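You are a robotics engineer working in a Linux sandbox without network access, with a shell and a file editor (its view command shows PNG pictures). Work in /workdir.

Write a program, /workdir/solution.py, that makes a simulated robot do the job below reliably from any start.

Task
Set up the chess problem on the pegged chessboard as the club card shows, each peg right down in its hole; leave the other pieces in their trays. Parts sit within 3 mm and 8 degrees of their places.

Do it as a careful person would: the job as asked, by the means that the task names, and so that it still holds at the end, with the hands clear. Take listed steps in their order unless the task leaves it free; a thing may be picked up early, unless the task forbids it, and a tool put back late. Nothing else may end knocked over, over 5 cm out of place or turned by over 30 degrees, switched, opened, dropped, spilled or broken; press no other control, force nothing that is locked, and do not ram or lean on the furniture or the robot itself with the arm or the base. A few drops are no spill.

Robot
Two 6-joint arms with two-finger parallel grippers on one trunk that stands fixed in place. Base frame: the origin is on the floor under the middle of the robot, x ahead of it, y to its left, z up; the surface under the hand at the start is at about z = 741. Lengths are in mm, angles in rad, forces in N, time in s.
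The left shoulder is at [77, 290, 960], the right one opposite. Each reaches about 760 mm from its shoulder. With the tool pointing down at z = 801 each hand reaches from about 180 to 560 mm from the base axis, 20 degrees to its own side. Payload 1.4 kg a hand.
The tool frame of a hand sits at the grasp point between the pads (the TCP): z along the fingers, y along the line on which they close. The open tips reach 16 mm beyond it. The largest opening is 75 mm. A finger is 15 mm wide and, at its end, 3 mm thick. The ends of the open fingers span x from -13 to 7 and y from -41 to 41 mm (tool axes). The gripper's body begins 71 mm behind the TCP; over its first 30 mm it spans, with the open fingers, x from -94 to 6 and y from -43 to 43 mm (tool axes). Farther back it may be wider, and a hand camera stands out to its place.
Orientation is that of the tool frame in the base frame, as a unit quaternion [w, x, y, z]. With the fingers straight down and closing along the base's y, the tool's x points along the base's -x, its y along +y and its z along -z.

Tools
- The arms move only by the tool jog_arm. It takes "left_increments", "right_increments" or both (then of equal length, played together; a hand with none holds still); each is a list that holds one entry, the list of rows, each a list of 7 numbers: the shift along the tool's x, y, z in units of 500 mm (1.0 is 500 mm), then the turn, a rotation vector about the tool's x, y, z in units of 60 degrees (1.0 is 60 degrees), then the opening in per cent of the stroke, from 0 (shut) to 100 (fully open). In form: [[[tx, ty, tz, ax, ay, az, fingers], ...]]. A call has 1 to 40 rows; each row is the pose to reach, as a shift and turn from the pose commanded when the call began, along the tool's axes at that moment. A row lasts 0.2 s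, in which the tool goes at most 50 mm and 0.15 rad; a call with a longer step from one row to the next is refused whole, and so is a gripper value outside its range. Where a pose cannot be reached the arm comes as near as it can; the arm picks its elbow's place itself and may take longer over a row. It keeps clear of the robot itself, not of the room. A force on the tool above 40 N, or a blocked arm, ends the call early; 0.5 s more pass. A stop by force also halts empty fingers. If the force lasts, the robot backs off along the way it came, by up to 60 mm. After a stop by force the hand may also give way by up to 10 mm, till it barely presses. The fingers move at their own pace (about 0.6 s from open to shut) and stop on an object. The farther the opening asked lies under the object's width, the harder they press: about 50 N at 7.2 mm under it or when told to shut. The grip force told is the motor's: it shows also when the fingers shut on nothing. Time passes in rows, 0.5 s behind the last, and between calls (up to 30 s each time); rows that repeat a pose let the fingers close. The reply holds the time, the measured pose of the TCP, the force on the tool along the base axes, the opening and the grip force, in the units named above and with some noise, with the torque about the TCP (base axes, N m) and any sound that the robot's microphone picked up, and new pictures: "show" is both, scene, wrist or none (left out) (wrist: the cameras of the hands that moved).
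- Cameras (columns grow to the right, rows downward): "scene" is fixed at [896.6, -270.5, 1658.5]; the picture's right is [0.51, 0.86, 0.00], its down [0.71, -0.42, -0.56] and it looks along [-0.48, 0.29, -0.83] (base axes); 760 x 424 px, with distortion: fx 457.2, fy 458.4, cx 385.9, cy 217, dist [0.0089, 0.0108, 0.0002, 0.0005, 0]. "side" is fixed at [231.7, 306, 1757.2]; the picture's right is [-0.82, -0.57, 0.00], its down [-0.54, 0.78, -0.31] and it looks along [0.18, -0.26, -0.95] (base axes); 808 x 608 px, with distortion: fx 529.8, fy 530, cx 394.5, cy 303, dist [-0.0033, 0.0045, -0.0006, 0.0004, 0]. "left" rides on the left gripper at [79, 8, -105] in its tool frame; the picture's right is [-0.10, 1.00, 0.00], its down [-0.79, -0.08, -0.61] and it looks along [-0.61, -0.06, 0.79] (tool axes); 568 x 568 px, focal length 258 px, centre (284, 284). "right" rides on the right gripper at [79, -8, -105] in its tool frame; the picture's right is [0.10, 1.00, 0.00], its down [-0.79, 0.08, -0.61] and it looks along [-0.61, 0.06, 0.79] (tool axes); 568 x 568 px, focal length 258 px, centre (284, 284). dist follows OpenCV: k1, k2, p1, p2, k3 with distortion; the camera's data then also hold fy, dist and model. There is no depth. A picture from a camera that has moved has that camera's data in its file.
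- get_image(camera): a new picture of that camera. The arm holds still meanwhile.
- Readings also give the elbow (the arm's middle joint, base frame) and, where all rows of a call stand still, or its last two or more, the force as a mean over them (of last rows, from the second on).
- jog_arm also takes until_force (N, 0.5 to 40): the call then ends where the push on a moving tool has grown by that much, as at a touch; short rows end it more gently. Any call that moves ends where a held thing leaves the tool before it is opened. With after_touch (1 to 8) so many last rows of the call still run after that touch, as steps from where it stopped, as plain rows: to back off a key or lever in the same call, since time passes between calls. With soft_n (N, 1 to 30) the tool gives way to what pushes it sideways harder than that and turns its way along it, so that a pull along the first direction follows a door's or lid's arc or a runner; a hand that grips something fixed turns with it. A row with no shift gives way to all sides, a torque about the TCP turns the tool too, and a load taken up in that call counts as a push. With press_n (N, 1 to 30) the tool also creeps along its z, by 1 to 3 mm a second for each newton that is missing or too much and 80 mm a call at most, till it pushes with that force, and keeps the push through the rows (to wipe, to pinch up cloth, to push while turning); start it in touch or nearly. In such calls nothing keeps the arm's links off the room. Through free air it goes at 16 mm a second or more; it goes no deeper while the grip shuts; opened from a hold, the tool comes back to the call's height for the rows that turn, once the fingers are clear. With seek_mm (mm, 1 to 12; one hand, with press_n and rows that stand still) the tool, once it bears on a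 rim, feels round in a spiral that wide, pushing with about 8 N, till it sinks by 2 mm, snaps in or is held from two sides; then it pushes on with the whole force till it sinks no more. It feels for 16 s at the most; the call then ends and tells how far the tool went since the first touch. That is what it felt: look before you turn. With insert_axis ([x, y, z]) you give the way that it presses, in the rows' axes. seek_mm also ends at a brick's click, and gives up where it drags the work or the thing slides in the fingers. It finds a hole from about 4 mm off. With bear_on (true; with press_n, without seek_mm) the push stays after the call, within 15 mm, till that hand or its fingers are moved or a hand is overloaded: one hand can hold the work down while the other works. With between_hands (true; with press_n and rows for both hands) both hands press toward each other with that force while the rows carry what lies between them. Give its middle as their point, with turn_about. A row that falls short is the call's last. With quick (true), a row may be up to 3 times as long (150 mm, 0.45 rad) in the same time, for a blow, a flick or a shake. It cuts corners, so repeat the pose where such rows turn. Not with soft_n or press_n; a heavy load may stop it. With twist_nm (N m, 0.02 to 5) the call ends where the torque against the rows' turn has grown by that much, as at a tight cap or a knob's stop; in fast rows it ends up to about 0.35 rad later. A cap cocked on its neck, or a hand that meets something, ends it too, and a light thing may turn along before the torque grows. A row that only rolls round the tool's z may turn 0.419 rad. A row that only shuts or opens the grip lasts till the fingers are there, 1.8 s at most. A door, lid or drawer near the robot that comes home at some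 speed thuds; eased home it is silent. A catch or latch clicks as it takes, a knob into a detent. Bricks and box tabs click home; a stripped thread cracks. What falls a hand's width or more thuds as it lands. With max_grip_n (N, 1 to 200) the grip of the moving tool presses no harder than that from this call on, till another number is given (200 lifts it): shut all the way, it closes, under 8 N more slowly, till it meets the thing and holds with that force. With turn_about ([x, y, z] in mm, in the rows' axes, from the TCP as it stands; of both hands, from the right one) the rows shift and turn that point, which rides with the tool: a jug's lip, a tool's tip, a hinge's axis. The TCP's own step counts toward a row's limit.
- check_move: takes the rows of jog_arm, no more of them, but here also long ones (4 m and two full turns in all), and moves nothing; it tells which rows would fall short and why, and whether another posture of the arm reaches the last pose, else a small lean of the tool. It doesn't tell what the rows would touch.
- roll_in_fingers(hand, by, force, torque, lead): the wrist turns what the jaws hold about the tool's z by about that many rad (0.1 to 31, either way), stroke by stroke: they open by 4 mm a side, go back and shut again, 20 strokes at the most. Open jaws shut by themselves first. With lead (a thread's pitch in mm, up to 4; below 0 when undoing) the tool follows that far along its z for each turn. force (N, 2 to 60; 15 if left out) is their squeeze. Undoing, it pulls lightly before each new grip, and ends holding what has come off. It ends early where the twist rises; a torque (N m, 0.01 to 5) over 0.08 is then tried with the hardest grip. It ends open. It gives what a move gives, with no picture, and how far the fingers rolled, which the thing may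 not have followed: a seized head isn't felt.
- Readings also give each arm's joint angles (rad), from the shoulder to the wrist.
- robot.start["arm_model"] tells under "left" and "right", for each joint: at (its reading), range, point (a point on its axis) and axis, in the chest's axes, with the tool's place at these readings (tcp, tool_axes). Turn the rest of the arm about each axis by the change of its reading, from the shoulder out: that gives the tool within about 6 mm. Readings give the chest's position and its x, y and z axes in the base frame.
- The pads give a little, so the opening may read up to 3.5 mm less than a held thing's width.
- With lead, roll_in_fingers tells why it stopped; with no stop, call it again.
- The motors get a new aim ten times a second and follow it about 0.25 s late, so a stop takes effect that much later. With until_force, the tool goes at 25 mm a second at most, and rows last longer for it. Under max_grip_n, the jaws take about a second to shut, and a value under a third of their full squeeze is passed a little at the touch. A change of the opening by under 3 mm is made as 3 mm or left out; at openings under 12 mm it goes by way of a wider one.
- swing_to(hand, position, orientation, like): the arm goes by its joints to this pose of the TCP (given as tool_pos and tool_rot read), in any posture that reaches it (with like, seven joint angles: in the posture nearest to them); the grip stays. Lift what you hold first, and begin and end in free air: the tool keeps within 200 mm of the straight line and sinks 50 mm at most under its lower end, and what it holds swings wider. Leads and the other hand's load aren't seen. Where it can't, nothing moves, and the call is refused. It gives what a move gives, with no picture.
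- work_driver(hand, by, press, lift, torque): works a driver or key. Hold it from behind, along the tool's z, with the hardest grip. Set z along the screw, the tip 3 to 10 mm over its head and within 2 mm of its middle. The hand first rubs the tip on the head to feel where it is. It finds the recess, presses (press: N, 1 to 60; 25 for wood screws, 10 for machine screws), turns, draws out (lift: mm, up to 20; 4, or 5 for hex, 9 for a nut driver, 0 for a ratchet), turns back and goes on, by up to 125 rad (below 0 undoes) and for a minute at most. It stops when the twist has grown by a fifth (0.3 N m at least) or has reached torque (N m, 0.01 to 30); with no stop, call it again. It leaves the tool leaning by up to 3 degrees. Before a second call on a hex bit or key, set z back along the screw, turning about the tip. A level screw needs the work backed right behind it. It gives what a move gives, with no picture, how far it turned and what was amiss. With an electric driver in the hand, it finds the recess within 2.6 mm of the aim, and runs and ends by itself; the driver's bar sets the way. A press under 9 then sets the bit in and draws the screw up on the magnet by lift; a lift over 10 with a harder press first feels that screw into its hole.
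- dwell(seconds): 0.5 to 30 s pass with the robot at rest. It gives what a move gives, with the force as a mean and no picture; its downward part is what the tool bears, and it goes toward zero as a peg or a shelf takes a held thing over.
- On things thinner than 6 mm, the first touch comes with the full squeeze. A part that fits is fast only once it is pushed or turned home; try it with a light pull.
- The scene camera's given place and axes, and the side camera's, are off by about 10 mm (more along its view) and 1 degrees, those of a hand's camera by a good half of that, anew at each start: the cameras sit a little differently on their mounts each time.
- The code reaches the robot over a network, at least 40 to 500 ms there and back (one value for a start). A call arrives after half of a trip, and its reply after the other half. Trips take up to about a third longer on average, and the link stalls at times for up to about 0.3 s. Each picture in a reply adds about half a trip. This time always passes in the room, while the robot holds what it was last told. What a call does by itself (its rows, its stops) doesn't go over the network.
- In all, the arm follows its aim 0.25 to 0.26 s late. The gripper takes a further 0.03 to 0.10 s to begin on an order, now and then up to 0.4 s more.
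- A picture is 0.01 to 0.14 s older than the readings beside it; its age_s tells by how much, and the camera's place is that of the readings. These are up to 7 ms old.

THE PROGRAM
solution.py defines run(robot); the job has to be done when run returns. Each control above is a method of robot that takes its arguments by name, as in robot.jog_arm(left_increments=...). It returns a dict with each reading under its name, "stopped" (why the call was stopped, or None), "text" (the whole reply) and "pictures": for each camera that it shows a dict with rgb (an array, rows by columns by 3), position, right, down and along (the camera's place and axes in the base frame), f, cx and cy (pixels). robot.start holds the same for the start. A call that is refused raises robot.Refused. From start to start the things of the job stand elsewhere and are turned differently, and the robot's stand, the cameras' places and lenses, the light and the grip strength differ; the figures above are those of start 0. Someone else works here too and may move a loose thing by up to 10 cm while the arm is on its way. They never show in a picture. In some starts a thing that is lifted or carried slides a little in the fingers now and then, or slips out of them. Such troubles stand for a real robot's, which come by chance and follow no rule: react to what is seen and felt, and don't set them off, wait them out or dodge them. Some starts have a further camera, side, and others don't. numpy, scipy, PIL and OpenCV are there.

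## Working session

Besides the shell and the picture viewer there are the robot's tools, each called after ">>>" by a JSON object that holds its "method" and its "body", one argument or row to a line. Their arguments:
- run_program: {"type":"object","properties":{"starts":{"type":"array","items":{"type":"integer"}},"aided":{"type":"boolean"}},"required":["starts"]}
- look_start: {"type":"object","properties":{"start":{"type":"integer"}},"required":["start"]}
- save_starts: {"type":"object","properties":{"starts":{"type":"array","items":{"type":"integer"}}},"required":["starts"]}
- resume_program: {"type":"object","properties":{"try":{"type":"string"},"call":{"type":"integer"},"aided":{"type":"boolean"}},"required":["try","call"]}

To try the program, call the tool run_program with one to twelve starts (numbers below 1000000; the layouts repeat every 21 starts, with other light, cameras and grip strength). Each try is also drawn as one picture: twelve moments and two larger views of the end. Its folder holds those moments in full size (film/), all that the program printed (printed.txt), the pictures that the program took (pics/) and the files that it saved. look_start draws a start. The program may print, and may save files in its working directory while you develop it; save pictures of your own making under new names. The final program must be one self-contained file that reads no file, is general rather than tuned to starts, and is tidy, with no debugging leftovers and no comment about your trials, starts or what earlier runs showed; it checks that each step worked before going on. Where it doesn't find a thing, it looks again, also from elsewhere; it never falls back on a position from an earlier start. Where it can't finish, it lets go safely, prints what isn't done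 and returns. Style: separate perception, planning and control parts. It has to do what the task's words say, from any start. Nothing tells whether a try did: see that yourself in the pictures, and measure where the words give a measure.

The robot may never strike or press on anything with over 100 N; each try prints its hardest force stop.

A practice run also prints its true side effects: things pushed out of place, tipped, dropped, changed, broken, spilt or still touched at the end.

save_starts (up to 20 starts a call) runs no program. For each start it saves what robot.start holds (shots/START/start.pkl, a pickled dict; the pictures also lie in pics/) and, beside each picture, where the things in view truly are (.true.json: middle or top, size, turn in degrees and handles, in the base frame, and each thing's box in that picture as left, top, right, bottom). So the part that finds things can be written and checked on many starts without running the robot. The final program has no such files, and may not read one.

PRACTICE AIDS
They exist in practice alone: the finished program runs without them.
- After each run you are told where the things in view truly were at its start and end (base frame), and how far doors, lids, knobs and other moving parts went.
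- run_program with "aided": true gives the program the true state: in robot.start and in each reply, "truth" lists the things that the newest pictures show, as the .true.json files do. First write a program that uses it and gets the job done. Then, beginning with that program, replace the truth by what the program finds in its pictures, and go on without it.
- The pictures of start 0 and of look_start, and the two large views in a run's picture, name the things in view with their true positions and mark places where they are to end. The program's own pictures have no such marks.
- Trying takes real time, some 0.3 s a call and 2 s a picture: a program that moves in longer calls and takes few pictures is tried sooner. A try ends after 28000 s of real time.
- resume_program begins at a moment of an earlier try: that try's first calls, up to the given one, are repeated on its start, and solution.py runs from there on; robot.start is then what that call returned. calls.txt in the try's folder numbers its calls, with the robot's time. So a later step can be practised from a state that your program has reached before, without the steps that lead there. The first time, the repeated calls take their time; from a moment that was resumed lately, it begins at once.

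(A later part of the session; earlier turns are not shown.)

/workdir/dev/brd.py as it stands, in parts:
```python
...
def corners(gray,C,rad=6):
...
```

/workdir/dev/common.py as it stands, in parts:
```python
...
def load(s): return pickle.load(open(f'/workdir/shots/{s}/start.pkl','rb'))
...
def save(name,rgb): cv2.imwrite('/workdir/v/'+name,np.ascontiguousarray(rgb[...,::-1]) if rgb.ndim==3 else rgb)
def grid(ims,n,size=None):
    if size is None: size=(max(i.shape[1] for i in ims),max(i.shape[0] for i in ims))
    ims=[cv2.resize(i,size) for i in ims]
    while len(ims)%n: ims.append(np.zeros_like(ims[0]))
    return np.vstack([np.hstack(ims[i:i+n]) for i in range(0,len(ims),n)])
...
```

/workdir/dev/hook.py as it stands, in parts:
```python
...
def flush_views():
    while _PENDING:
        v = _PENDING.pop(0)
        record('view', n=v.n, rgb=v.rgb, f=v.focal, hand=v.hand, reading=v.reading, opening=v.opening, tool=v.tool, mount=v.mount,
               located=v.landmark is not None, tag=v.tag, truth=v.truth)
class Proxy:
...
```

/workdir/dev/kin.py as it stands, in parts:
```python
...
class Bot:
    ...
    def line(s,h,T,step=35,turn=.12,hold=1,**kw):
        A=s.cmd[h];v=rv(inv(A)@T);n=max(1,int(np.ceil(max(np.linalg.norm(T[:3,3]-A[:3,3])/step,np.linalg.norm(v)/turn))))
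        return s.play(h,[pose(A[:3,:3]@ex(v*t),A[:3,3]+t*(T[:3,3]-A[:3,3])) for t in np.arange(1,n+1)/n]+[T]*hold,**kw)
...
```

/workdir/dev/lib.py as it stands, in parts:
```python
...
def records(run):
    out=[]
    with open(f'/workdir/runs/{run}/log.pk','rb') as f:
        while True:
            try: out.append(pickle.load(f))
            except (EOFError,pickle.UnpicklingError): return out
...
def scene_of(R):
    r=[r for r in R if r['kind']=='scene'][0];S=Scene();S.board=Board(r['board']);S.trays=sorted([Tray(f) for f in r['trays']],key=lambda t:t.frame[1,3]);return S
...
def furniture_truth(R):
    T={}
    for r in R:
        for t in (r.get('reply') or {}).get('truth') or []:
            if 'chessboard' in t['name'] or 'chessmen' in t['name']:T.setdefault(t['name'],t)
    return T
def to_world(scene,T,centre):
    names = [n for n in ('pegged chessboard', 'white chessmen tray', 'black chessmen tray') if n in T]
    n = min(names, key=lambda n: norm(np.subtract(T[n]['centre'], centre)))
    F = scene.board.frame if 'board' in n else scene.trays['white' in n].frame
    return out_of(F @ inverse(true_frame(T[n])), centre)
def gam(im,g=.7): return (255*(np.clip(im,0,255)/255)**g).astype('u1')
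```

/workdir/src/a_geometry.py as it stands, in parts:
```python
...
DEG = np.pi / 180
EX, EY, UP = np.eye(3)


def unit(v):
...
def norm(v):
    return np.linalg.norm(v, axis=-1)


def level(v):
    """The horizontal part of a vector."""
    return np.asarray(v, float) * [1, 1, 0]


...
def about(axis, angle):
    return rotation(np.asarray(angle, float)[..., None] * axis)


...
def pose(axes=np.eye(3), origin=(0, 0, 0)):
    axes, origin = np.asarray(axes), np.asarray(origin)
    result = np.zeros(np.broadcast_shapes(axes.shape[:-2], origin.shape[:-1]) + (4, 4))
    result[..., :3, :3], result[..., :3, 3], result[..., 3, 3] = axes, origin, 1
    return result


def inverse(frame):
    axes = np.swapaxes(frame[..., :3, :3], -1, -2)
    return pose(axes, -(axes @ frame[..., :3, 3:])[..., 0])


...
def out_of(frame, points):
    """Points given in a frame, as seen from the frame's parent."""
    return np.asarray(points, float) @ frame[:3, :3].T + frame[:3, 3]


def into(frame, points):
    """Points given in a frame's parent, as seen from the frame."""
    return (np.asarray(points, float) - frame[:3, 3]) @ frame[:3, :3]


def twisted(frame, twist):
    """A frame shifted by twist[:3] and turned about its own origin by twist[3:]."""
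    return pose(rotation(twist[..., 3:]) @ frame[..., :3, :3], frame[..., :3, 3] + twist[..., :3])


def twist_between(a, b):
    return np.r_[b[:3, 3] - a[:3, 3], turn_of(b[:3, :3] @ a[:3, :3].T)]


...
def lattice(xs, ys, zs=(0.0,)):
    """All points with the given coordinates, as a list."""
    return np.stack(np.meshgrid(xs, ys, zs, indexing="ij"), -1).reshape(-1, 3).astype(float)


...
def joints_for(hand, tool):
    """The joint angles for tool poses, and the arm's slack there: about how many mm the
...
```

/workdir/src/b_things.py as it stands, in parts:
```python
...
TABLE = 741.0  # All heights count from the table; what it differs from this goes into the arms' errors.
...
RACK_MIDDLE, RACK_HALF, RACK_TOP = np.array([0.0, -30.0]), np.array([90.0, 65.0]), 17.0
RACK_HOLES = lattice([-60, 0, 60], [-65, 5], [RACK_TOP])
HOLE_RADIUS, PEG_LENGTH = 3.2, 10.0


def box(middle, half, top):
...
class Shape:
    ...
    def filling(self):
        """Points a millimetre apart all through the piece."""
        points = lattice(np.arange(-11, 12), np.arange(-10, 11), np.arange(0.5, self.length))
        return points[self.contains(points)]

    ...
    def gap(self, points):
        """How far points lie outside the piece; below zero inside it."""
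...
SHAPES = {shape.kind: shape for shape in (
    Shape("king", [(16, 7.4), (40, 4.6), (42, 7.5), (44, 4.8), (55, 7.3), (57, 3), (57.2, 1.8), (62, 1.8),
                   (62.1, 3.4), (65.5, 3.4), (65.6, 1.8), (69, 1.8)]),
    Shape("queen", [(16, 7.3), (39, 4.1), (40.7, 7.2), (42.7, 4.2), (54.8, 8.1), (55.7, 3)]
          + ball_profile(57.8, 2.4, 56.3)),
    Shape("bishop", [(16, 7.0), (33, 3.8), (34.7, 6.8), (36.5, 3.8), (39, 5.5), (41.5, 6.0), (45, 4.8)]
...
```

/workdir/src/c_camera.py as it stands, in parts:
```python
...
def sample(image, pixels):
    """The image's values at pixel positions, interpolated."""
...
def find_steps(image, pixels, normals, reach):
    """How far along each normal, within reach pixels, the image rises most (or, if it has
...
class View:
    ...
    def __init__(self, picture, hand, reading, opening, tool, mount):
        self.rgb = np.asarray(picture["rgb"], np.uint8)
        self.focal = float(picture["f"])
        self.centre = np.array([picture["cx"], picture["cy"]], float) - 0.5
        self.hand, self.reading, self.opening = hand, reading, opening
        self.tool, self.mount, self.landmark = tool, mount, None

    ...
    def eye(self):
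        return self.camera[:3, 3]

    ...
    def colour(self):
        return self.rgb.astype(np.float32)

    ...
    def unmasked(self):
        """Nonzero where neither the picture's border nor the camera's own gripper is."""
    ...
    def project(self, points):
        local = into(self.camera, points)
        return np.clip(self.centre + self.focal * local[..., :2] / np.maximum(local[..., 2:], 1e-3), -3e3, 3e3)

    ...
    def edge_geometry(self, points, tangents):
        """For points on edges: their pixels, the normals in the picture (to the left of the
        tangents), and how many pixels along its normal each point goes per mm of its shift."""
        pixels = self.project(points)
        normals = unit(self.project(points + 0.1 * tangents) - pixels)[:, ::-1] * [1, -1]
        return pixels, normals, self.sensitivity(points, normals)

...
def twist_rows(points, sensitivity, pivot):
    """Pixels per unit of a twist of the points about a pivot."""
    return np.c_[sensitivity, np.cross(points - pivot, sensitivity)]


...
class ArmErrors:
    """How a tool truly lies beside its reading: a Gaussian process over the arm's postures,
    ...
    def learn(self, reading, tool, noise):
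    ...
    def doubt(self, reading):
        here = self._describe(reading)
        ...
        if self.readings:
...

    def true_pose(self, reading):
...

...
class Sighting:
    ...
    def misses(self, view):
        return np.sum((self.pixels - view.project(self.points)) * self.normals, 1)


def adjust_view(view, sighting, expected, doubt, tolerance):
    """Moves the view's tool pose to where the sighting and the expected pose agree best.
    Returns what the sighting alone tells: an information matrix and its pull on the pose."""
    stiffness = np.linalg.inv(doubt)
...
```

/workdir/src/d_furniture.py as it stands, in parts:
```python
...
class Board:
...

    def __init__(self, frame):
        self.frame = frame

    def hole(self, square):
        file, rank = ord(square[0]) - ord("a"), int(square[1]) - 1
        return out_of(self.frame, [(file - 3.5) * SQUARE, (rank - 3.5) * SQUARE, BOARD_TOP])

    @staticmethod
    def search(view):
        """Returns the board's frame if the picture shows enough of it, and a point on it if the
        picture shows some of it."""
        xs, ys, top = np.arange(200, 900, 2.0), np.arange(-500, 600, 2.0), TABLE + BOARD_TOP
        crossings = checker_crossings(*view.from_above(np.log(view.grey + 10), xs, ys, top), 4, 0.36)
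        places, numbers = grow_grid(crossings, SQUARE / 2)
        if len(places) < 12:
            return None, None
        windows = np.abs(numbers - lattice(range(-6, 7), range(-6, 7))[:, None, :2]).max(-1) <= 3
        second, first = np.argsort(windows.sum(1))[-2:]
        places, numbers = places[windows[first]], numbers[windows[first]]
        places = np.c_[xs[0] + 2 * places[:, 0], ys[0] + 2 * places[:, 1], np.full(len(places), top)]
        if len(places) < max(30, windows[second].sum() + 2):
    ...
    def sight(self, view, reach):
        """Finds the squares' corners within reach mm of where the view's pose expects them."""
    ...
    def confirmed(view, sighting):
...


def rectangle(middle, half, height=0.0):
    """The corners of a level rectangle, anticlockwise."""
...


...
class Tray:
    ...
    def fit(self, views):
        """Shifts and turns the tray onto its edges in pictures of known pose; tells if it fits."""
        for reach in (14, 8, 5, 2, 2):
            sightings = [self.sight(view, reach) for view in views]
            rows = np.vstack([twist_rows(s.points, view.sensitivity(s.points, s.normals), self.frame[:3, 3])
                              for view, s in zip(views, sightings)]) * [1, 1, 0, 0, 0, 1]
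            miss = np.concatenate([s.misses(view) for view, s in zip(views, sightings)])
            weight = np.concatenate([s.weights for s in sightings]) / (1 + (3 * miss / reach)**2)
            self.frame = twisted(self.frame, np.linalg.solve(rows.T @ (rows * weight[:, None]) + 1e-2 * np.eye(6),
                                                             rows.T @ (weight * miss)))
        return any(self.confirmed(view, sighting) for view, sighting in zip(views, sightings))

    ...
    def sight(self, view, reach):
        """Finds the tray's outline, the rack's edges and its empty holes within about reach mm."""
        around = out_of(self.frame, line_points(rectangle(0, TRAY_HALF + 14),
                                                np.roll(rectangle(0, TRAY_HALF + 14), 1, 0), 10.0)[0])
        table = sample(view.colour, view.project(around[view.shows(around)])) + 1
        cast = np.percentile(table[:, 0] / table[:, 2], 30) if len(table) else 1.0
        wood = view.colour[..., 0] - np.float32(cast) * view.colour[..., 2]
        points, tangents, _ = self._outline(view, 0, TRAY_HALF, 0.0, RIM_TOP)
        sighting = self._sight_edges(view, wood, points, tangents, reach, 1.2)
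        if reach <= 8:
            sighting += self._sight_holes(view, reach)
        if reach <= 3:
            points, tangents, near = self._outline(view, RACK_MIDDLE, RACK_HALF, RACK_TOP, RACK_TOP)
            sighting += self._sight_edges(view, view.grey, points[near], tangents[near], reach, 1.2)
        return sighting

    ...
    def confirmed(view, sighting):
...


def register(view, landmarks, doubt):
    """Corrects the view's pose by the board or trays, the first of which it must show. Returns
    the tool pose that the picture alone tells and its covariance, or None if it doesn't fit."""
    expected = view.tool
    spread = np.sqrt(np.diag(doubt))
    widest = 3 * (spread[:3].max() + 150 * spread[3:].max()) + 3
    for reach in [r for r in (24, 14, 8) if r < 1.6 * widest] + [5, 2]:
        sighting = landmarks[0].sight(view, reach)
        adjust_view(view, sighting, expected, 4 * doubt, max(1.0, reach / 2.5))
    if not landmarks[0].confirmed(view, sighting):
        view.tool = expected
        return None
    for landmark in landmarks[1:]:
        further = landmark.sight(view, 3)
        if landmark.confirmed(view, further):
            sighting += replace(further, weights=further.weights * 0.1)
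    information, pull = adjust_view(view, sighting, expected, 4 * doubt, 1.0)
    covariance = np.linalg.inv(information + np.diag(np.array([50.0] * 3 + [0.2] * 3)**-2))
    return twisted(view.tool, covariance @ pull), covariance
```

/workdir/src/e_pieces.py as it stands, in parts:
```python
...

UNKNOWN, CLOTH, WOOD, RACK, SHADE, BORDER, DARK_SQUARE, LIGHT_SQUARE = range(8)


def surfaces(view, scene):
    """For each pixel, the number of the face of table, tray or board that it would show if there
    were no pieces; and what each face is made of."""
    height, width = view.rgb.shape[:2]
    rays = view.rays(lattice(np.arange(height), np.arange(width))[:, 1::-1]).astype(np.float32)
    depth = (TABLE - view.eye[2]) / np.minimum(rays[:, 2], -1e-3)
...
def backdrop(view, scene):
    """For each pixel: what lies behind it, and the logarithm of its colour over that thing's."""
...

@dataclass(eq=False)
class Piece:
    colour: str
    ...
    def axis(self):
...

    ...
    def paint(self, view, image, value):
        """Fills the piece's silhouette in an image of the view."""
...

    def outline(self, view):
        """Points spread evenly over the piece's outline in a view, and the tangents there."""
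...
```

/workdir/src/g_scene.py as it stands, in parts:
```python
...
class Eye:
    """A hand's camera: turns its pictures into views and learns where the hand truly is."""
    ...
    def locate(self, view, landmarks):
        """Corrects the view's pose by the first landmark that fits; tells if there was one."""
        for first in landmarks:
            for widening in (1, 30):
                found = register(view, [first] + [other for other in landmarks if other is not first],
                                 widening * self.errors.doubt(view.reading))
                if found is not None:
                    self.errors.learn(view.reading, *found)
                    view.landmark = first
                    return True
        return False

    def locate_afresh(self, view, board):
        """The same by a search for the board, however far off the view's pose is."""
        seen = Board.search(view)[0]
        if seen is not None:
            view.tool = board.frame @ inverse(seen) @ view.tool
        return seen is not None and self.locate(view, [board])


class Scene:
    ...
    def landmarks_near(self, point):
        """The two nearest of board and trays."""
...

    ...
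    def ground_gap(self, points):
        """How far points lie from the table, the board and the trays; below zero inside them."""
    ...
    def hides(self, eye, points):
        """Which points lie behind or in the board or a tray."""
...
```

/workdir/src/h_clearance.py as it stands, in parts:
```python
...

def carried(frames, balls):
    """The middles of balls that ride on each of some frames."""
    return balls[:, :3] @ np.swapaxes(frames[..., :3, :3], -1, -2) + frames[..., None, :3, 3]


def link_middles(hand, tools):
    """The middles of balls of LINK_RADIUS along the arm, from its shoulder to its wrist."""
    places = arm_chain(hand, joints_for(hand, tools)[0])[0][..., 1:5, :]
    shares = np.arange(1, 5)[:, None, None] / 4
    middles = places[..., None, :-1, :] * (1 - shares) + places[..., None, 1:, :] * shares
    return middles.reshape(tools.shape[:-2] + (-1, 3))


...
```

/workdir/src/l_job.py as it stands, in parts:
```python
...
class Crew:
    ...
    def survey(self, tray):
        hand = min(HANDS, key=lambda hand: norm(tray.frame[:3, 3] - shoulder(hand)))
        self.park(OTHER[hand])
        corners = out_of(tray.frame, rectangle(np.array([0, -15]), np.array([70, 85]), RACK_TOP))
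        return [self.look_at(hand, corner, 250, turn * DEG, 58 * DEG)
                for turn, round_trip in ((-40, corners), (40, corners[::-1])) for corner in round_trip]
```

View /workdir/v/a.png

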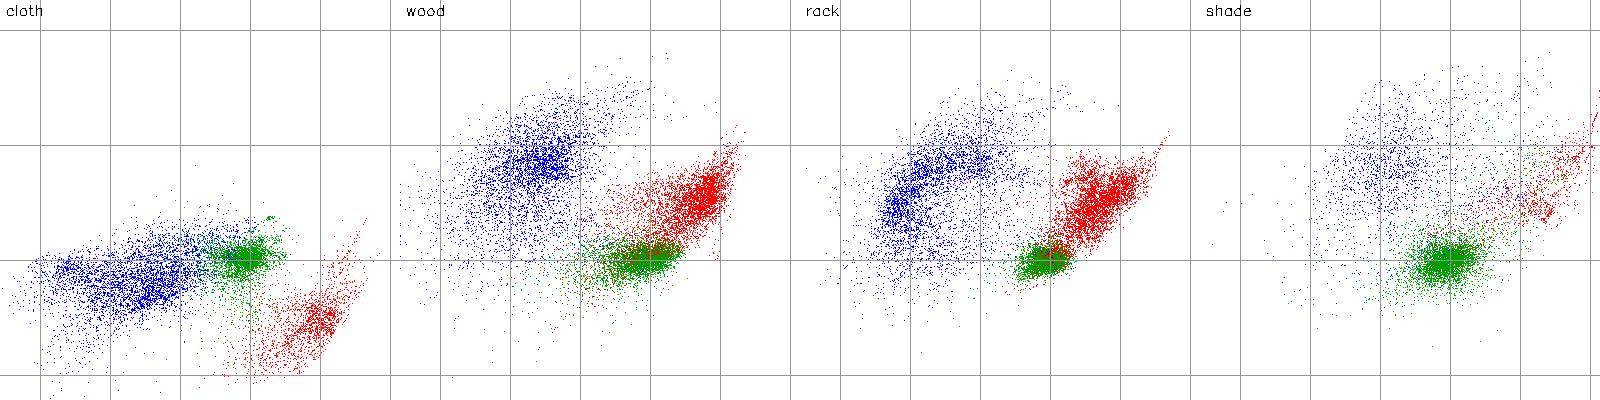

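```bash
cd /workdir && python - <<'E'
p='src/e_pieces.py';s=open(p).read()
s=s.replace('''UNKNOWN, CLOTH, WOOD, RACK, SHADE, BORDER, DARK_SQUARE, LIGHT_SQUARE = range(8)
''','''UNKNOWN, CLOTH, WOOD, RACK, SHADE, BORDER, DARK_SQUARE, LIGHT_SQUARE = range(8)
# What speaks for a piece in front of each of these: being brighter, bluer, greener; and a bias.
STANDING_OUT = {
    "white": np.float32([[0, 0, 0, 0], [12, -15, 3, -4.5], [4.5, 12, 14, -1.6], [10, 11, 12, -2.8],
                         [5.5, 4.5, 3, -2], [6, 2, 3, -3], [8, 8, 10, -3.5], [-3, 0, 0, -0.3]]),
    "black": np.float32([[0, 0, 0, 0], [-11, 2.5, -3, -4], [-8, 12, -2, -5.5], [-11, 12, 0, -4.8],
                         [-5, 15, 0, -2.6], [-6, 12, 0, -3], [-9, 12, 0, -5], [-8, 4, 0, -6.5]])}
''')
s=s.replace('''@dataclass(eq=False)
class Piece:''','''def evidence_in(view, scene):
    """For each colour of piece, an image from -1 (no such piece here) to 1 (there is one)."""
    if view.evidence is None:
        materials, contrast = backdrop(view, scene)
        red, green, blue = np.moveaxis(contrast, -1, 0)
        traits = np.dstack([green, blue - red, 2 * green - red - blue, np.ones_like(red)])
        white, black = (np.tanh(np.sum(traits * STANDING_OUT[colour][materials], -1) / 2) for colour in COLOURS)
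        view.evidence = {"white": np.minimum(white, -black), "black": black}
    return view.evidence


@dataclass(eq=False)
class Piece:''')
s+='''

class Study:
    """Some views, prepared for finding pieces of one colour among known other pieces."""

    COARSE = ((7, False), (5, False), (4, False), (3, False), (2, True), (2, True))
    FINE = ((3, False), (2, True), (2, True), (2, True))
    GOOD_FIT = 0.5

    def __init__(self, scene, views, colour, others=()):
        self.scene, self.views, self.colour, self.others = scene, list(views), colour, []
        self.free = {view: view.unmasked.copy() for view in views}
        self.evidence = {view: evidence_in(view, scene)[colour].copy() for view in views}
        for other in others:
            self.exclude(other)

    def exclude(self, piece):
        self.others.append(piece)
        for view in self.views:
            taken = cv2.dilate(piece.paint(view, np.zeros_like(view.unmasked), 1), np.ones((3, 3), np.uint8)) > 0
            self.free[view][taken] = self.evidence[view][taken] = 0

    def views_of(self, point, most=6):
        """The nearest views that show a point."""
        views = [view for view in self.views if sample(self.free[view], view.project(point + 9 * DICE)).mean() > 0.4]
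        return sorted(views, key=lambda view: norm(view.eye - point))[:most]

    def _measure(self, piece, view, reach, by_colour):
        """The piece's outline against the picture's edges: rows for its twist, misses, weights."""
        points, tangents = piece.outline(view)
        keep = (sample(self.free[view], view.project(points)) > 0) & ~self.scene.hides(view.eye, points)
        pixels, normals, sensitivity = view.edge_geometry(points[keep], tangents[keep])
        if by_colour:
            miss, rise = find_steps(view.colour, pixels, -normals, reach)
        else:
            miss, rise = find_steps(self.evidence[view], pixels, -normals, reach)
        return twist_rows(points[keep], sensitivity, piece.middle), -miss, np.clip(rise / (22 if by_colour else 1), 0, 1)

    def fit(self, piece, stages, stiffness=np.zeros((6, 6)), most=6):
        """Moves the piece onto its outline in the views, held back by a stiffness about its middle.
        Returns the share of the outline that lies on edges."""
        views, middle = self.views_of(piece.middle, most), pose(origin=UP * piece.shape.length / 2)
        expected, agreement = piece.frame @ middle, 0.0
        for reach, by_colour in stages if views else ():
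            rows, miss, strength = map(np.concatenate, zip(*(self._measure(piece, view, reach, by_colour)
                                                             for view in views)))
            weight = strength / (1 + (3 * miss / reach)**2)
            damping = np.diag([0.3] * 3 + [100.0] * 3)
            damping[3:, 3:] += 1e7 * piece.shape.round * np.outer(piece.axis, piece.axis)
            step = np.linalg.solve(rows.T @ (rows * weight[:, None]) + damping + stiffness,
                                   rows.T @ (weight * miss) + stiffness @ twist_between(piece.frame @ middle, expected))
            piece.frame = twisted(piece.frame @ middle, step) @ inverse(middle)
            agreement = np.sum(strength * np.exp(-miss**2)) / (len(miss) + 10)
        return agreement

    def covered(self, piece, views):
        """How much evidence the piece's silhouette covers in a view, in square millimetres."""
        return np.mean([np.sum(self.evidence[view][piece.paint(view, np.zeros_like(view.unmasked), 1) > 0])
                        * into(view.camera, piece.middle)[2]**3 / norm(piece.middle - view.eye) / view.focal**2
                        for view in views])

    def _fused(self, points, views, blur):
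        """The mean evidence at points in space."""
        total, count = np.zeros((2, len(points)), np.float32)
        for view in views:
            pixels = view.project(points)
            total += sample(cv2.GaussianBlur(self.evidence[view], (0, 0), blur), pixels)
            count += sample(self.free[view], pixels)
        return total / np.maximum(count + 0.3, min(len(views), 3))

    def _guesses(self, seed, shapes, views):
        """For each shape, the few poses with the axis through a seed that fill the evidence best."""
        span, heights = np.arange(-64, 65, 2.0), np.arange(-8, 90, 2.0)
        cells = lattice(seed[0] + span, seed[1] + span, TABLE + heights)
        volume = self._fused(cells, views, 1.0) - 0.2
        volume[self.scene.ground_gap(cells) < -1] = -1.5
        volume = volume.reshape(len(span), len(span), -1)
        heading, lean = np.vstack([[0, 0], lattice(np.arange(0, 360, 10), [68, 81, 94, 106, 118])[:, :2]]).T * DEG
        turns = about(UP, heading) @ about(EY, lean)
        for shape in shapes:
            heights = np.arange(11, shape.length - 4, 3.0)[:, None, None]
            frames = pose(turns, seed - heights * turns[:, :, 2]).reshape(-1, 4, 4)
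            spots = (carried(frames, shape.filling[::41]) - cells[0]) / 2
            scores = ndimage.map_coordinates(volume, np.moveaxis(spots, -1, 0), order=0, cval=-1.5).mean(1)
            for _ in range(3):
                frame = frames[scores.argmax()]
                scores[frames[:, :3, 2] @ frame[:3, 2] > 0.6] = -np.inf
                for roll in [0.0] if shape.round else np.arange(30, 360, 60) * DEG:
                    yield Piece(self.colour, shape, frame @ pose(about(UP, roll)))
                if scores.max() < -0.05:
                    break

    def can_be(self, piece):
        """Whether the piece rests on something and runs through nothing."""
        body = out_of(piece.frame, piece.shape.corners)
        gaps = np.min([self.scene.ground_gap(body)] + [other.gap(body) for other in self.others], axis=0)
        return gaps.min() < 3.5 and gaps[piece.shape.corners[:, 2] > PEG_LENGTH].min() > -3.5

    def best_at(self, seed, shapes):
        """The piece that best explains the evidence round a seed point, or None."""
        views, ranked = self.views_of(seed), []
        for piece in self._guesses(seed, shapes, views) if len(views) > 1 else ():
            ranked.append((self.fit(piece, self.COARSE, most=4) * self.covered(piece, views[:4]), piece))
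        best, most = None, 40.0
        for _, piece in sorted(ranked, key=lambda entry: -entry[0])[:4]:
            agreement = self.fit(piece, self.COARSE[2:] + self.FINE[2:])
            score = agreement * self.covered(piece, views)
            if agreement > self.GOOD_FIT and score > most and self.can_be(piece):
                best, most = piece, score
        return best

    def search(self, spots, shapes, patience=4):
        """All pieces of the shapes that stand or lie over some spots of the table."""
        seeds = (level(spots)[:, None] + np.outer(TABLE + np.arange(7, 42, 3), UP)).reshape(-1, 3)
        seeds = seeds[self.scene.ground_gap(seeds) > 4]
        seeds, found = seeds[self._fused(seeds, self.views, 3.5) > 0.15], []
        while patience and len(seeds):
            scores = self._fused(seeds, self.views, 3.5) + self._fused(seeds, self.views, 6.0)
            if scores.max() < 0.3:
                break
            piece = self.best_at(seeds[scores.argmax()], shapes)
            if piece is None:
                seeds, patience = seeds[norm(seeds - seeds[scores.argmax()]) > 12], patience - 1
            else:
                found.append(piece)
                self.exclude(piece)
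                seeds = seeds[piece.gap(seeds) > 4]
        return found
'''
open(p,'w').write(s)
p='src/c_camera.py';s=open(p).read()
s=s.replace("self.tool, self.mount, self.landmark = tool, mount, None","self.tool, self.mount = tool, mount\n        self.landmark = self.evidence = None");open(p,'w').write(s)
p='src/b_things.py';s=open(p).read()
s=s.replace("HOLE_RADIUS, PEG_LENGTH = 3.2, 10.0\n","HOLE_RADIUS, PEG_LENGTH = 3.2, 10.0\nCOLOURS = (\"white\", \"black\")\n");open(p,'w').write(s)
p='src/h_clearance.py';s=open(p).read()
c=s[s.index("def carried"):s.index("def link_middles")];s=s.replace(c,'');open(p,'w').write(s)
p='src/a_geometry.py';s=open(p).read()
s=s.replace("def twisted(",c.replace("frames, balls","frames, points").replace("The middles of balls that","Points that").replace("balls[","points[")+"def twisted(").replace("EX, EY, UP = np.eye(3)\n","EX, EY, UP = np.eye(3)\nDICE = np.vstack([np.eye(3), -np.eye(3)])\n");open(p,'w').write(s)
E
cd dev && cat > p7.py <<'E'
from lib import *
def compare(P,T,S,F,col):
    o=[];used=set()
    for k,t in T.items():
        if not k.startswith(col+' pegged'):continue
        c=to_world(S,F,t['centre']);p=min(P,key=lambda p:norm(p.middle-c)) if P else None
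        if p is None or norm(p.middle-c)>20:o.append('MISSED '+k);continue
        used.add(p);e=norm(p.middle-c);a=np.degrees(np.arccos(p.axis[2]))-t['tilt']
        o.append(f"{p.shape.kind[:2]} {e:.1f} {a:.0f}"+('' if p.shape.kind in k and e<3 and abs(a)<4 else ' BAD '+k))
    return ', '.join(o+['EXTRA '+str(p)+str(p.middle) for p in P if p not in used])
if __name__=='__main__':
  for run in sys.argv[1:]:
    R=records(run);S=scene_of(R);F=furniture_truth(R);T=R[-1]['truth'];V=views_of(R)
    for tray,col in zip(S.trays,('black','white')):
        W=[v for v in V if v.located and v.tag=='survey '+col]
        if not W:continue
        t0=time.time();spots=out_of(tray.frame,lattice(np.arange(-215,216,3),np.arange(-230,165,3)));P=[]
        for c in (col,[c for c in COLOURS if c!=col][0]):P+=Study(S,W,c,P).search(spots,SHAPES.values())
        print(run,col,f'{time.time()-t0:.0f}s',compare(P,T,S,F,col),flush=True)
E
export OMP_NUM_THREADS=1 OPENBLAS_NUM_THREADS=1; (python p7.py 007_start0 007_start7 007_start5 & python p7.py 007_start13 007_start9 007_start12 007_start19; wait)
```

```text
007_start13 black 11s pa 1.3 0, ro 1.8 -1, ki 0.5 0, pa 1.5 1, qu 0.3 0, kn 0.9 1
007_start0 black 16s pa 0.9 0, ro 1.7 1, ki 1.3 1, pa 0.2 0, qu 1.0 0, kn 0.4 1
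007_start13 white 11s ki 1.6 -0, pa 1.6 -1, kn 1.5 0, qu 1.2 -0, ro 0.9 1, bi 1.4 0
007_start0 white 10s ki 0.9 -1, pa 1.0 1, kn 0.8 1, qu 0.9 -0, ro 0.9 0, bi 0.6 0
007_start9 black 10s pa 1.0 0, ro 0.9 -1, ki 0.7 -0, pa 1.1 0, MISSED black pegged queen, kn 0.8 1, EXTRA black queen[ 509.26 -181.71  778.17]
007_start7 black 10s pa 1.2 1, ro 1.3 -0, ki 0.7 -0, pa 1.0 1, qu 1.3 0, kn 1.1 1
007_start12 black 10s pa 0.3 0, ro 0.7 -1, ki 0.9 -0, pa 1.4 -1, qu 0.3 0, kn 0.5 1
007_start7 white 14s ki 2.3 -1, pa 1.9 -1, kn 2.2 -5 BAD white pegged knight, qu 0.3 -0, ro 0.7 1, bi 1.0 1
007_start19 black 18s pa 0.9 0, kn 1.9 -4 BAD black pegged rook, ki 1.7 -0, pa 2.4 -1, qu 0.2 0, kn 1.1 1
007_start5 black 14s pa 1.3 0, ro 0.6 1, ki 0.6 -0, pa 1.0 0, qu 0.4 1, kn 0.4 1
```

```bash
cd /workdir/dev && cat >> lib.py <<'E'
def crop(v,c,pieces=(),half=45,size=200,ev=None):
    u=v.project(c);h=half*v.focal/max(into(v.camera,c)[2],30);z=size/2/h;M=np.array([[z,0,size/2-z*u[0]],[0,z,size/2-z*u[1]]])
    src=gam(v.rgb) if ev is None else np.dstack([(127+127*v.evidence[ev]).astype('u1')]*3)
    im=cv2.warpAffine(src,M,(size,size),flags=cv2.INTER_CUBIC)
    for p in pieces:
        for a in v.project(p.outline(v)[0])*z+M[:,2]:cv2.circle(im,tuple(a.round().astype(int).tolist()),0,(0,255,0) if ev is None else (255,0,0),-1)
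    return im
E
cat > p8.py <<'E'
from lib import *
ims=[]
for run,name in (('007_start19','black pegged rook'),('007_start7','white pegged knight')):
    R=records(run);S=scene_of(R);F=furniture_truth(R);T=R[-1]['truth'];col=name[:5];W=[v for v in views_of(R) if v.located and v.tag=='survey '+col]
    c=to_world(S,F,T[name]['centre']);st=Study(S,W,col);ob=Study.best_at
    def ba(s,seed,shapes):
        V=s.views_of(seed);print('seed',seed-c)
        o=[]
        for p in s._guesses(seed,shapes,V):
            a=s.fit(p,s.COARSE,most=4);o.append((round(a*s.covered(p,V[:4])),round(a,2),p.shape.kind,p.middle-c,p.axis,p.frame[:3,0]))
        for x in sorted(o,key=lambda x:-x[0])[:5]+[x for x in o if x[2]=='rook']:print(*x)
        return ob(s,seed,shapes)
    st.best_at=lambda a,b:ba(st,a,b);V=st.views_of(c);P=st.search(c+lattice(range(-24,25,3),range(-24,25,3)),SHAPES.values(),1)
    ims+=[crop(v,c,P) for v in (V*3)[:6]]+[crop(v,c,P,ev=col) for v in (V*3)[:6]]
save('a.png',grid(ims,6))
E
python p8.py
```

```text
seed [0. 6. 1.]
400 0.78 rook [ 0.48 -0.37 -0.15] [-0.1  -0.99 -0.07] [-0.01  0.07 -1.  ]
272 0.57 knight [-0.32 -1.82  0.32] [-0.14 -0.99 -0.02] [-0.82  0.1   0.56]
265 0.56 knight [ 0.68 -2.19  0.61] [-0.08 -1.    0.03] [ 0.81 -0.09 -0.58]
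260 0.55 knight [-0.49 -1.83  0.07] [-0.15 -0.99 -0.04] [-0.28  0.08 -0.96]
257 0.54 knight [ 0.58 -2.19  0.7 ] [-0.09 -1.    0.03] [ 0.86 -0.09 -0.5 ]
400 0.78 rook [ 0.48 -0.37 -0.15] [-0.1  -0.99 -0.07] [-0.01  0.07 -1.  ]
199 0.42 rook [ 0.35 -9.04 -2.66] [0.06 0.99 0.13] [-0.01  0.13 -0.99]
149 0.38 rook [-2.12 -6.62  4.45] [ 0.27  0.85 -0.44] [-0.15 -0.42 -0.9 ]
seed [ 0. -9.  6.]
217 0.55 knight [-1.66 -0.22  2.27] [-0.26  0.94 -0.23] [0.65 0.35 0.68]
209 0.53 knight [-1.62 -0.53  2.42] [-0.27  0.94 -0.2 ] [ 0.96  0.24 -0.15]
192 0.49 knight [-1.7  -0.72  2.42] [-0.27  0.94 -0.21] [ 0.92  0.19 -0.34]
170 0.47 knight [-2.12 -0.79  1.93] [-0.29  0.93 -0.23] [-0.8  -0.11  0.59]
160 0.44 knight [-1.79 -0.78  1.81] [-0.27  0.93 -0.23] [-0.93 -0.18  0.33]
132 0.38 rook [-1.65 -2.89  2.97] [-0.32  0.94 -0.15] [ 0.05 -0.14 -0.99]
99 0.3 rook [-3.94  3.2   2.53] [ 0.31 -0.94  0.09] [ 0.03 -0.08 -1.  ]
21 0.24 rook [-7.38 -4.18 10.35] [ 0.69 -0.51 -0.52] [-0.45  0.26 -0.85]
```

View /workdir/v/a.png

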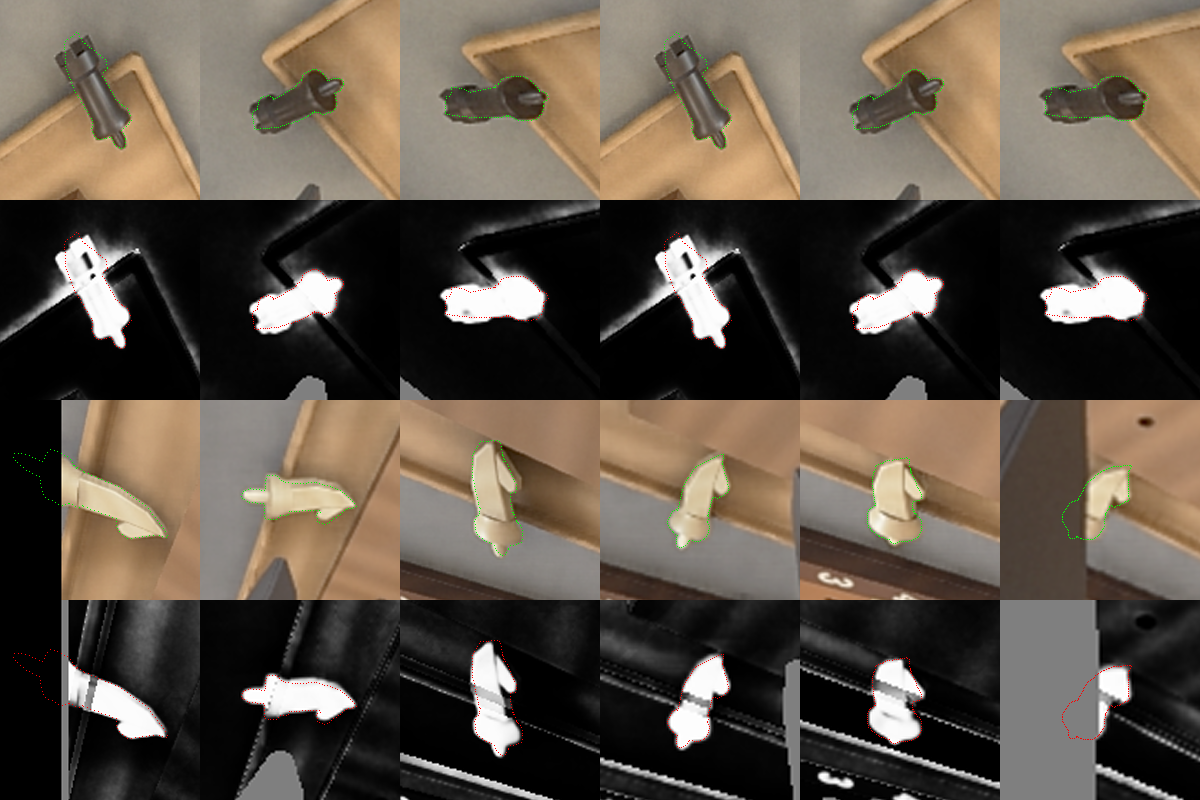

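```bash
cd /workdir && python - <<'E'
p='src/e_pieces.py';s=open(p).read()
s=s.replace('''        body = out_of(piece.frame, piece.shape.corners)
''','''        points = np.vstack([piece.shape.corners, piece.shape.filling[::7]])
        body = out_of(piece.frame, points)
''').replace("gaps[piece.shape.corners[:, 2] > PEG_LENGTH]","gaps[points[:, 2] > PEG_LENGTH]")
open(p,'w').write(s)
E
cd dev && cat > p9.py <<'E'
from lib import *
R=records('007_start7');S=scene_of(R);ims=[]
for v in [v for v in views_of(R) if v.tag=='survey white']:
    im=gam(v.rgb);o=[]
    for L in (S.trays[1],S.board):
        s=L.sight(v,3);m=s.misses(v);o+=[len(m),np.median(abs(m)).round(2) if len(m) else 0,L.confirmed(v,s)]
        for a,b,w in zip(v.project(s.points),s.pixels,s.weights):cv2.line(im,tuple(a.round().astype(int)),tuple((a+(b-a)*6).round().astype(int)),(0,255,0) if w>.1 else (255,0,0))
    print(v.located,*o,twist_between(v.reading,v.tool)*[1,1,1,57,57,57]);ims.append(im[:380])
save('a.png',grid(ims,4,(450,300)))
E
python p9.py
```

```text
True 199 0.11 True 4 0.28 False [ -5.86 -19.04  -2.45  -2.69   1.46   0.22]
True 119 0.18 True 82 0.09 True [ -2.62 -13.4   -1.96  -1.55   1.95   0.45]
True 79 0.07 True 24 1.19 False [-2.67 -6.67 -1.56 -1.7   2.12 -0.32]
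True 118 0.23 True 82 0.13 True [ -7.03 -10.85  -3.98  -1.92   1.26   0.21]
False 75 0.4 True 0 0 False [-7.73 -8.37 -6.48 -1.51  2.25 -0.01]
True 100 0.1 True 4 0.62 False [-3.45 -6.88 -5.39 -0.7   2.81 -0.08]
True 184 0.24 True 14 1.34 False [  4.56 -10.35   1.18  -1.73   6.02   0.6 ]
True 144 0.13 True 0 0 False [ -6.77 -17.15  -1.67  -2.37   1.89   0.39]
```

View /workdir/v/a.png

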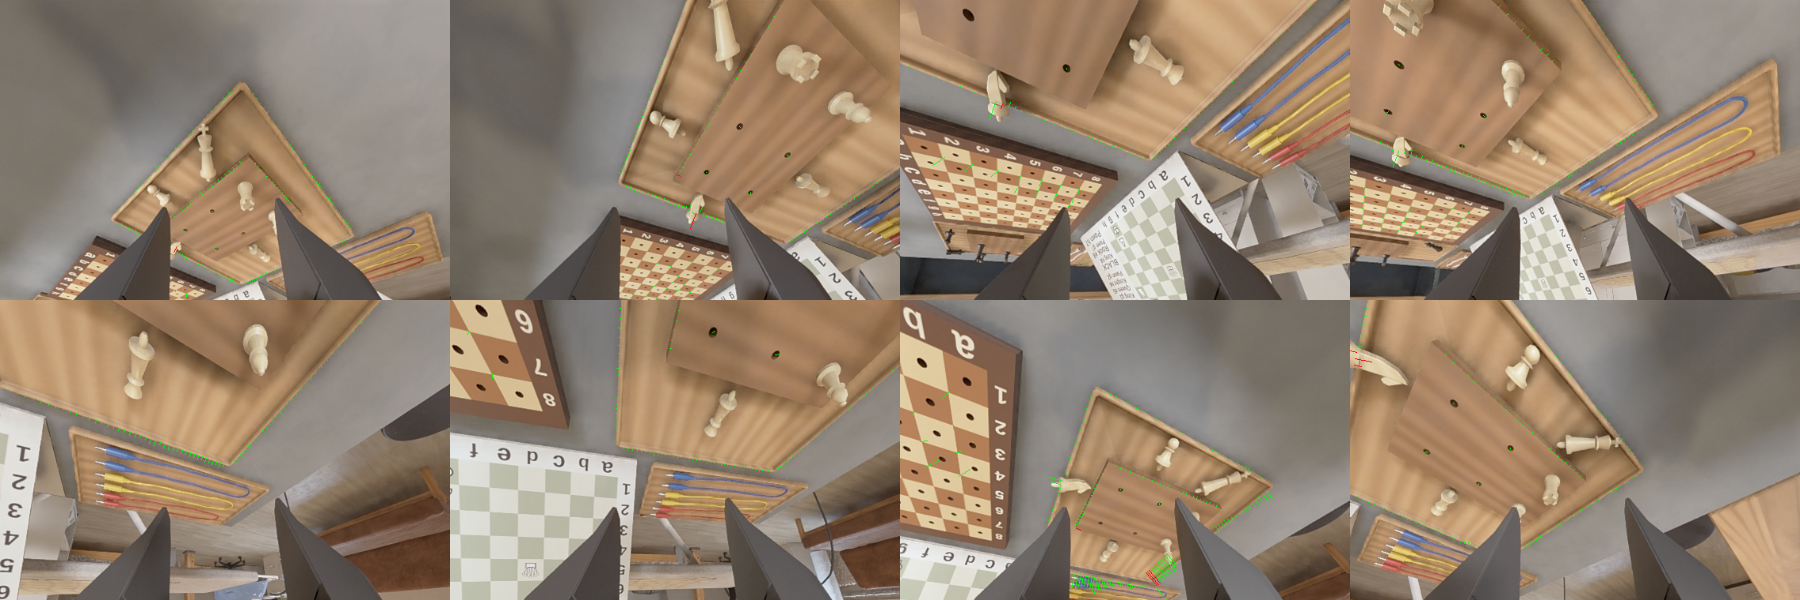

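```bash
cd /workdir && python - <<'E'
p='src/d_furniture.py';s=open(p).read()
s=s[:s.index("def register(")]+'''def register(view, landmarks, doubt):
    """Corrects the view's pose by the board or trays, chiefly the first of them. Returns the tool
    pose that the picture alone tells and its covariance, or None if they don't fit."""
    expected, best, most = view.tool, None, 9
    for reaches in ((5, 5, 2), (14, 8, 5, 2), (28, 14, 8, 5, 2)):
        view.tool = expected
        for reach in reaches:
            sighting = landmarks[0].sight(view, reach)
            for further in (landmark.sight(view, reach) for landmark in landmarks[1:]):
                sighting += replace(further, weights=further.weights * 0.1)
            information, pull = adjust_view(view, sighting, expected, doubt * reaches[0] / 2, max(1.0, reach / 2.5))
        agreeing = sighting.agreeing(view)
        if agreeing.sum() > most and agreeing.mean() > 0.7:
            best, most = (view.tool, information, pull), 1.1 * agreeing.sum() + 4
            if agreeing.sum() > 30 and agreeing.mean() > 0.9:
                break
    if best is None:
        view.tool = expected
        return None
    view.tool, information, pull = best
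    covariance = np.linalg.inv(information + np.diag(np.array([50.0] * 3 + [0.2] * 3)**-2))
    return twisted(view.tool, covariance @ pull), covariance
'''
import re
s=re.sub(r"\n    @staticmethod\n    def confirmed\(view, sighting\):\n.*\n.*\n","",s)
s=s.replace("        return any(self.confirmed(view, sighting) for view, sighting in zip(views, sightings))","""        agreeing = np.concatenate([s.agreeing(view) for view, s in zip(views, sightings)])
        return agreeing.sum() > 100 and agreeing.mean() > 0.6""")
s=s.replace("wood = view.colour[..., 0] - np.float32(cast) * view.colour[..., 2]","wood = np.maximum(view.colour[..., 0] - np.float32(cast) * view.colour[..., 2], -3)")
open(p,'w').write(s)
p='src/c_camera.py';s=open(p).read()
s=s.replace('''* self.normals, 1)

''','''* self.normals, 1)

    def agreeing(self, view):
        return (np.abs(self.misses(view)) < 1.2) & (self.weights > 0)

''',1)
s=s.replace("self.landmark = self.evidence = None","self.located, self.evidence = False, None")
open(p,'w').write(s)
p='src/g_scene.py';s=open(p).read()
old=s[s.index('        """Corrects the view\'s pose by the first'):s.index("    def locate_afresh")]
s=s.replace(old,'''        """Corrects the view's pose by landmarks and learns from it; tells if that worked."""
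        found = register(view, landmarks, self.errors.doubt(view.reading))
        view.located = found is not None
        if view.located:
            self.errors.learn(view.reading, *found)
        return view.located

''')
open(p,'w').write(s)
p='src/l_job.py';s=open(p).read()
s=s.replace("rectangle(np.array([0, -15]), np.array([70, 85]), RACK_TOP)","rectangle(np.array([0, -15]), np.array([50, 55]), RACK_TOP)").replace("corner, 250, turn * DEG, 58 * DEG","corner, 275, turn * DEG, 60 * DEG")
open(p,'w').write(s)
E
sed -i 's/located=v.landmark is not None/located=v.located/' dev/hook.py
cd dev && cat > t3.py <<'E'
from lib import *
for run in sys.argv[1:]:
    R=records(run);S=scene_of(R);E={};o=[];t0=time.time();V=views_of(R)
    for v in V:
        if v.hand not in E:E[v.hand]=e=Eye.__new__(Eye);e.hand=v.hand;e.errors=ArmErrors(v.hand)
        e=E[v.hand];old=v.tool
        if v.tag=='over':v.tool=v.reading;e.locate_afresh(v,S.board);continue
        if v.tag=='card':continue
        v.tool=T=e.errors.true_pose(v.reading);D=e.errors.doubt(v.reading);ok=e.locate(v,S.landmarks_near(out_of(T,[0,0,60])));d=twist_between(T,v.tool)
        o.append('X' if not ok else f"{norm(d[:3]):.1f}/{np.sqrt(d@np.linalg.solve(D,d)):.0f}"+('!' if norm(twist_between(old,v.tool)[:3])>1 else ''))
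    print(run,round((time.time()-t0)/len(V),2),*o)
E
export OMP_NUM_THREADS=1 OPENBLAS_NUM_THREADS=1; python t3.py 007_start{0,7,13,5,12,19}
```

```text
007_start0 0.12 2.0/1 4.3/2 3.4/1 4.5/2 3.3/1! 3.4/2 1.5/1 0.2/1 2.9/2 1.2/1 1.3/1 2.5/3! 10.9/3 1.8/1 7.0/3! 4.1/2! 5.2/3 10.5/6 1.6/1 2.7/2 7.0/2 1.0/1 2.7/4! 7.2/8 3.1/3! 6.1/5! 9.2/8 6.0/3!
007_start7 0.11 1.3/1 3.2/2 1.5/1 3.1/2 2.0/1! 4.3/5! 0.7/1 1.0/1 4.1/3 1.6/2 2.6/3! 1.9/2! 1.4/2! 5.2/9! 3.5/2 1.3/1 2.4/1! 2.2/2 0.7/1 2.2/2 0.3/1! 0.9/1 1.7/3 2.0/2 0.6/1 1.0/1 0.7/1 1.2/1 0.9/1 1.5/2 0.5/1! 1.0/1
007_start13 0.1 3.7/2! 4.7/3 5.7/2 3.9/2 3.9/2! 3.7/2 1.2/1 2.4/2 3.6/3 2.2/3 3.6/1 2.0/2 1.2/1 0.7/3! 9.1/3 3.7/3 7.3/3! 18.5/7! 7.0/2 0.9/1 0.5/1 0.4/1 1.9/4 0.9/1 0.6/1 1.0/1 2.2/1 4.1/3 3.1/2! 0.8/1! 1.8/5! 2.5/3
007_start5 0.1 2.3/1 2.4/2 2.0/1 1.8/1 2.7/1! 2.0/2 1.2/1 1.0/1 2.0/2 2.1/2 2.6/1 0.6/1 1.4/2 1.0/2!
007_start12 0.1 3.7/2 3.9/2 2.9/1 3.5/3! 2.2/1! 1.5/2! 2.3/1 0.7/1 3.7/3 1.8/2 1.7/2! 6.2/7! 3.2/1 1.5/2 1.7/2! 2.0/3!
007_start19 0.13 3.0/1 1.4/1 3.8/1 4.6/3 1.3/1! 2.3/2 1.3/1 1.0/1 3.6/3! 1.7/2 2.3/2 3.9/5 6.8/2 3.2/2 0.7/1 2.5/3
```

```bash
cd /workdir/dev && cat > t4.py <<'E'
from lib import *
O=pickle.load(open('p4.pkl','rb'));ims=[]
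for s in (0,13,7):
    R=records(f'007_start{s}');S=scene_of(R);E={};V=views_of(R);P=[Piece(c,SHAPES[k],f) for c,k,f,_,_ in O[s]]
    for v in V:
        if v.hand not in E:E[v.hand]=e=Eye.__new__(Eye);e.hand=v.hand;e.errors=ArmErrors(v.hand)
        e=E[v.hand]
        if v.tag=='over':v.tool=v.reading;e.locate_afresh(v,S.board);continue
        if v.tag=='card':continue
        v.tool=T=e.errors.true_pose(v.reading);D=e.errors.doubt(v.reading);LM=S.landmarks_near(out_of(T,[0,0,60]));ok=e.locate(v,LM);d=twist_between(T,v.tool);m=np.sqrt(d@np.linalg.solve(D,d))
        if m>5.5:
            print(s,v.n,v.tag,round(m),d*[1,1,1,57,57,57],twist_between(v.reading,v.tool)*[1,1,1,57,57,57],joints_for(v.hand,v.reading)[0],np.sqrt(np.diag(e.errors.noises[-1]))[:3])
            im=gam(v.rgb)
            for L in LM:
                q=L.sight(v,2)
                for a,b,w in zip(v.project(q.points),q.pixels,q.weights):cv2.line(im,tuple(a.round().astype(int)),tuple((a+(b-a)*6).round().astype(int)),(0,255,0) if w>.1 else (255,0,0))
            for p in P:
                if into(v.camera,p.middle)[2]>50:
                    for a in v.project(p.outline(v)[0])[::2]:cv2.circle(im,tuple(a.round().astype(int).tolist()),0,(255,0,255))
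            ims.append(im[:380])
save('a.png',grid(ims,3))
E
python t4.py
```

```text
0 57 survey white 6 [ 7.89 -6.71  1.94  0.35 -0.33 -0.63] [  8.28 -20.59  -5.21   3.22   4.95  -0.27] [ 0.44  0.92  1.13  0.9   2.07 -1.75] [0.6  0.54 0.52]
0 69 white pegged knight 8 [ 5.59 -3.67  2.63 -0.16 -0.53 -0.34] [  3.56 -22.73  -3.95   1.41   5.34  -0.01] [ 0.17  0.98  1.18  0.77  2.06 -1.8 ] [0.56 0.57 0.53]
0 75 white pegged bishop 8 [-8.36  2.78 -2.61  0.12  0.29  0.01] [ -8.86 -24.92  -7.09  -0.5    4.44   0.14] [-0.26  1.01  0.81  1.01  1.31 -0.84] [0.53 0.51 0.57]
13 57 survey white 7 [-11.31  10.27  10.47   1.07  -1.25   0.51] [-32.74  15.82  19.7    1.54  -3.37   0.73] [-0.19  1.03  0.74  0.95  1.03 -0.8 ] [0.7  0.6  0.73]
7 46 black pegged knight 9 [-4.23  1.9   2.36 -0.32 -1.53  0.26] [ 15.06 -10.56   7.76  -2.53  -6.89   4.99] [-0.2   0.88  1.08  0.73  1.08 -0.63] [0.56 0.53 0.58]
```

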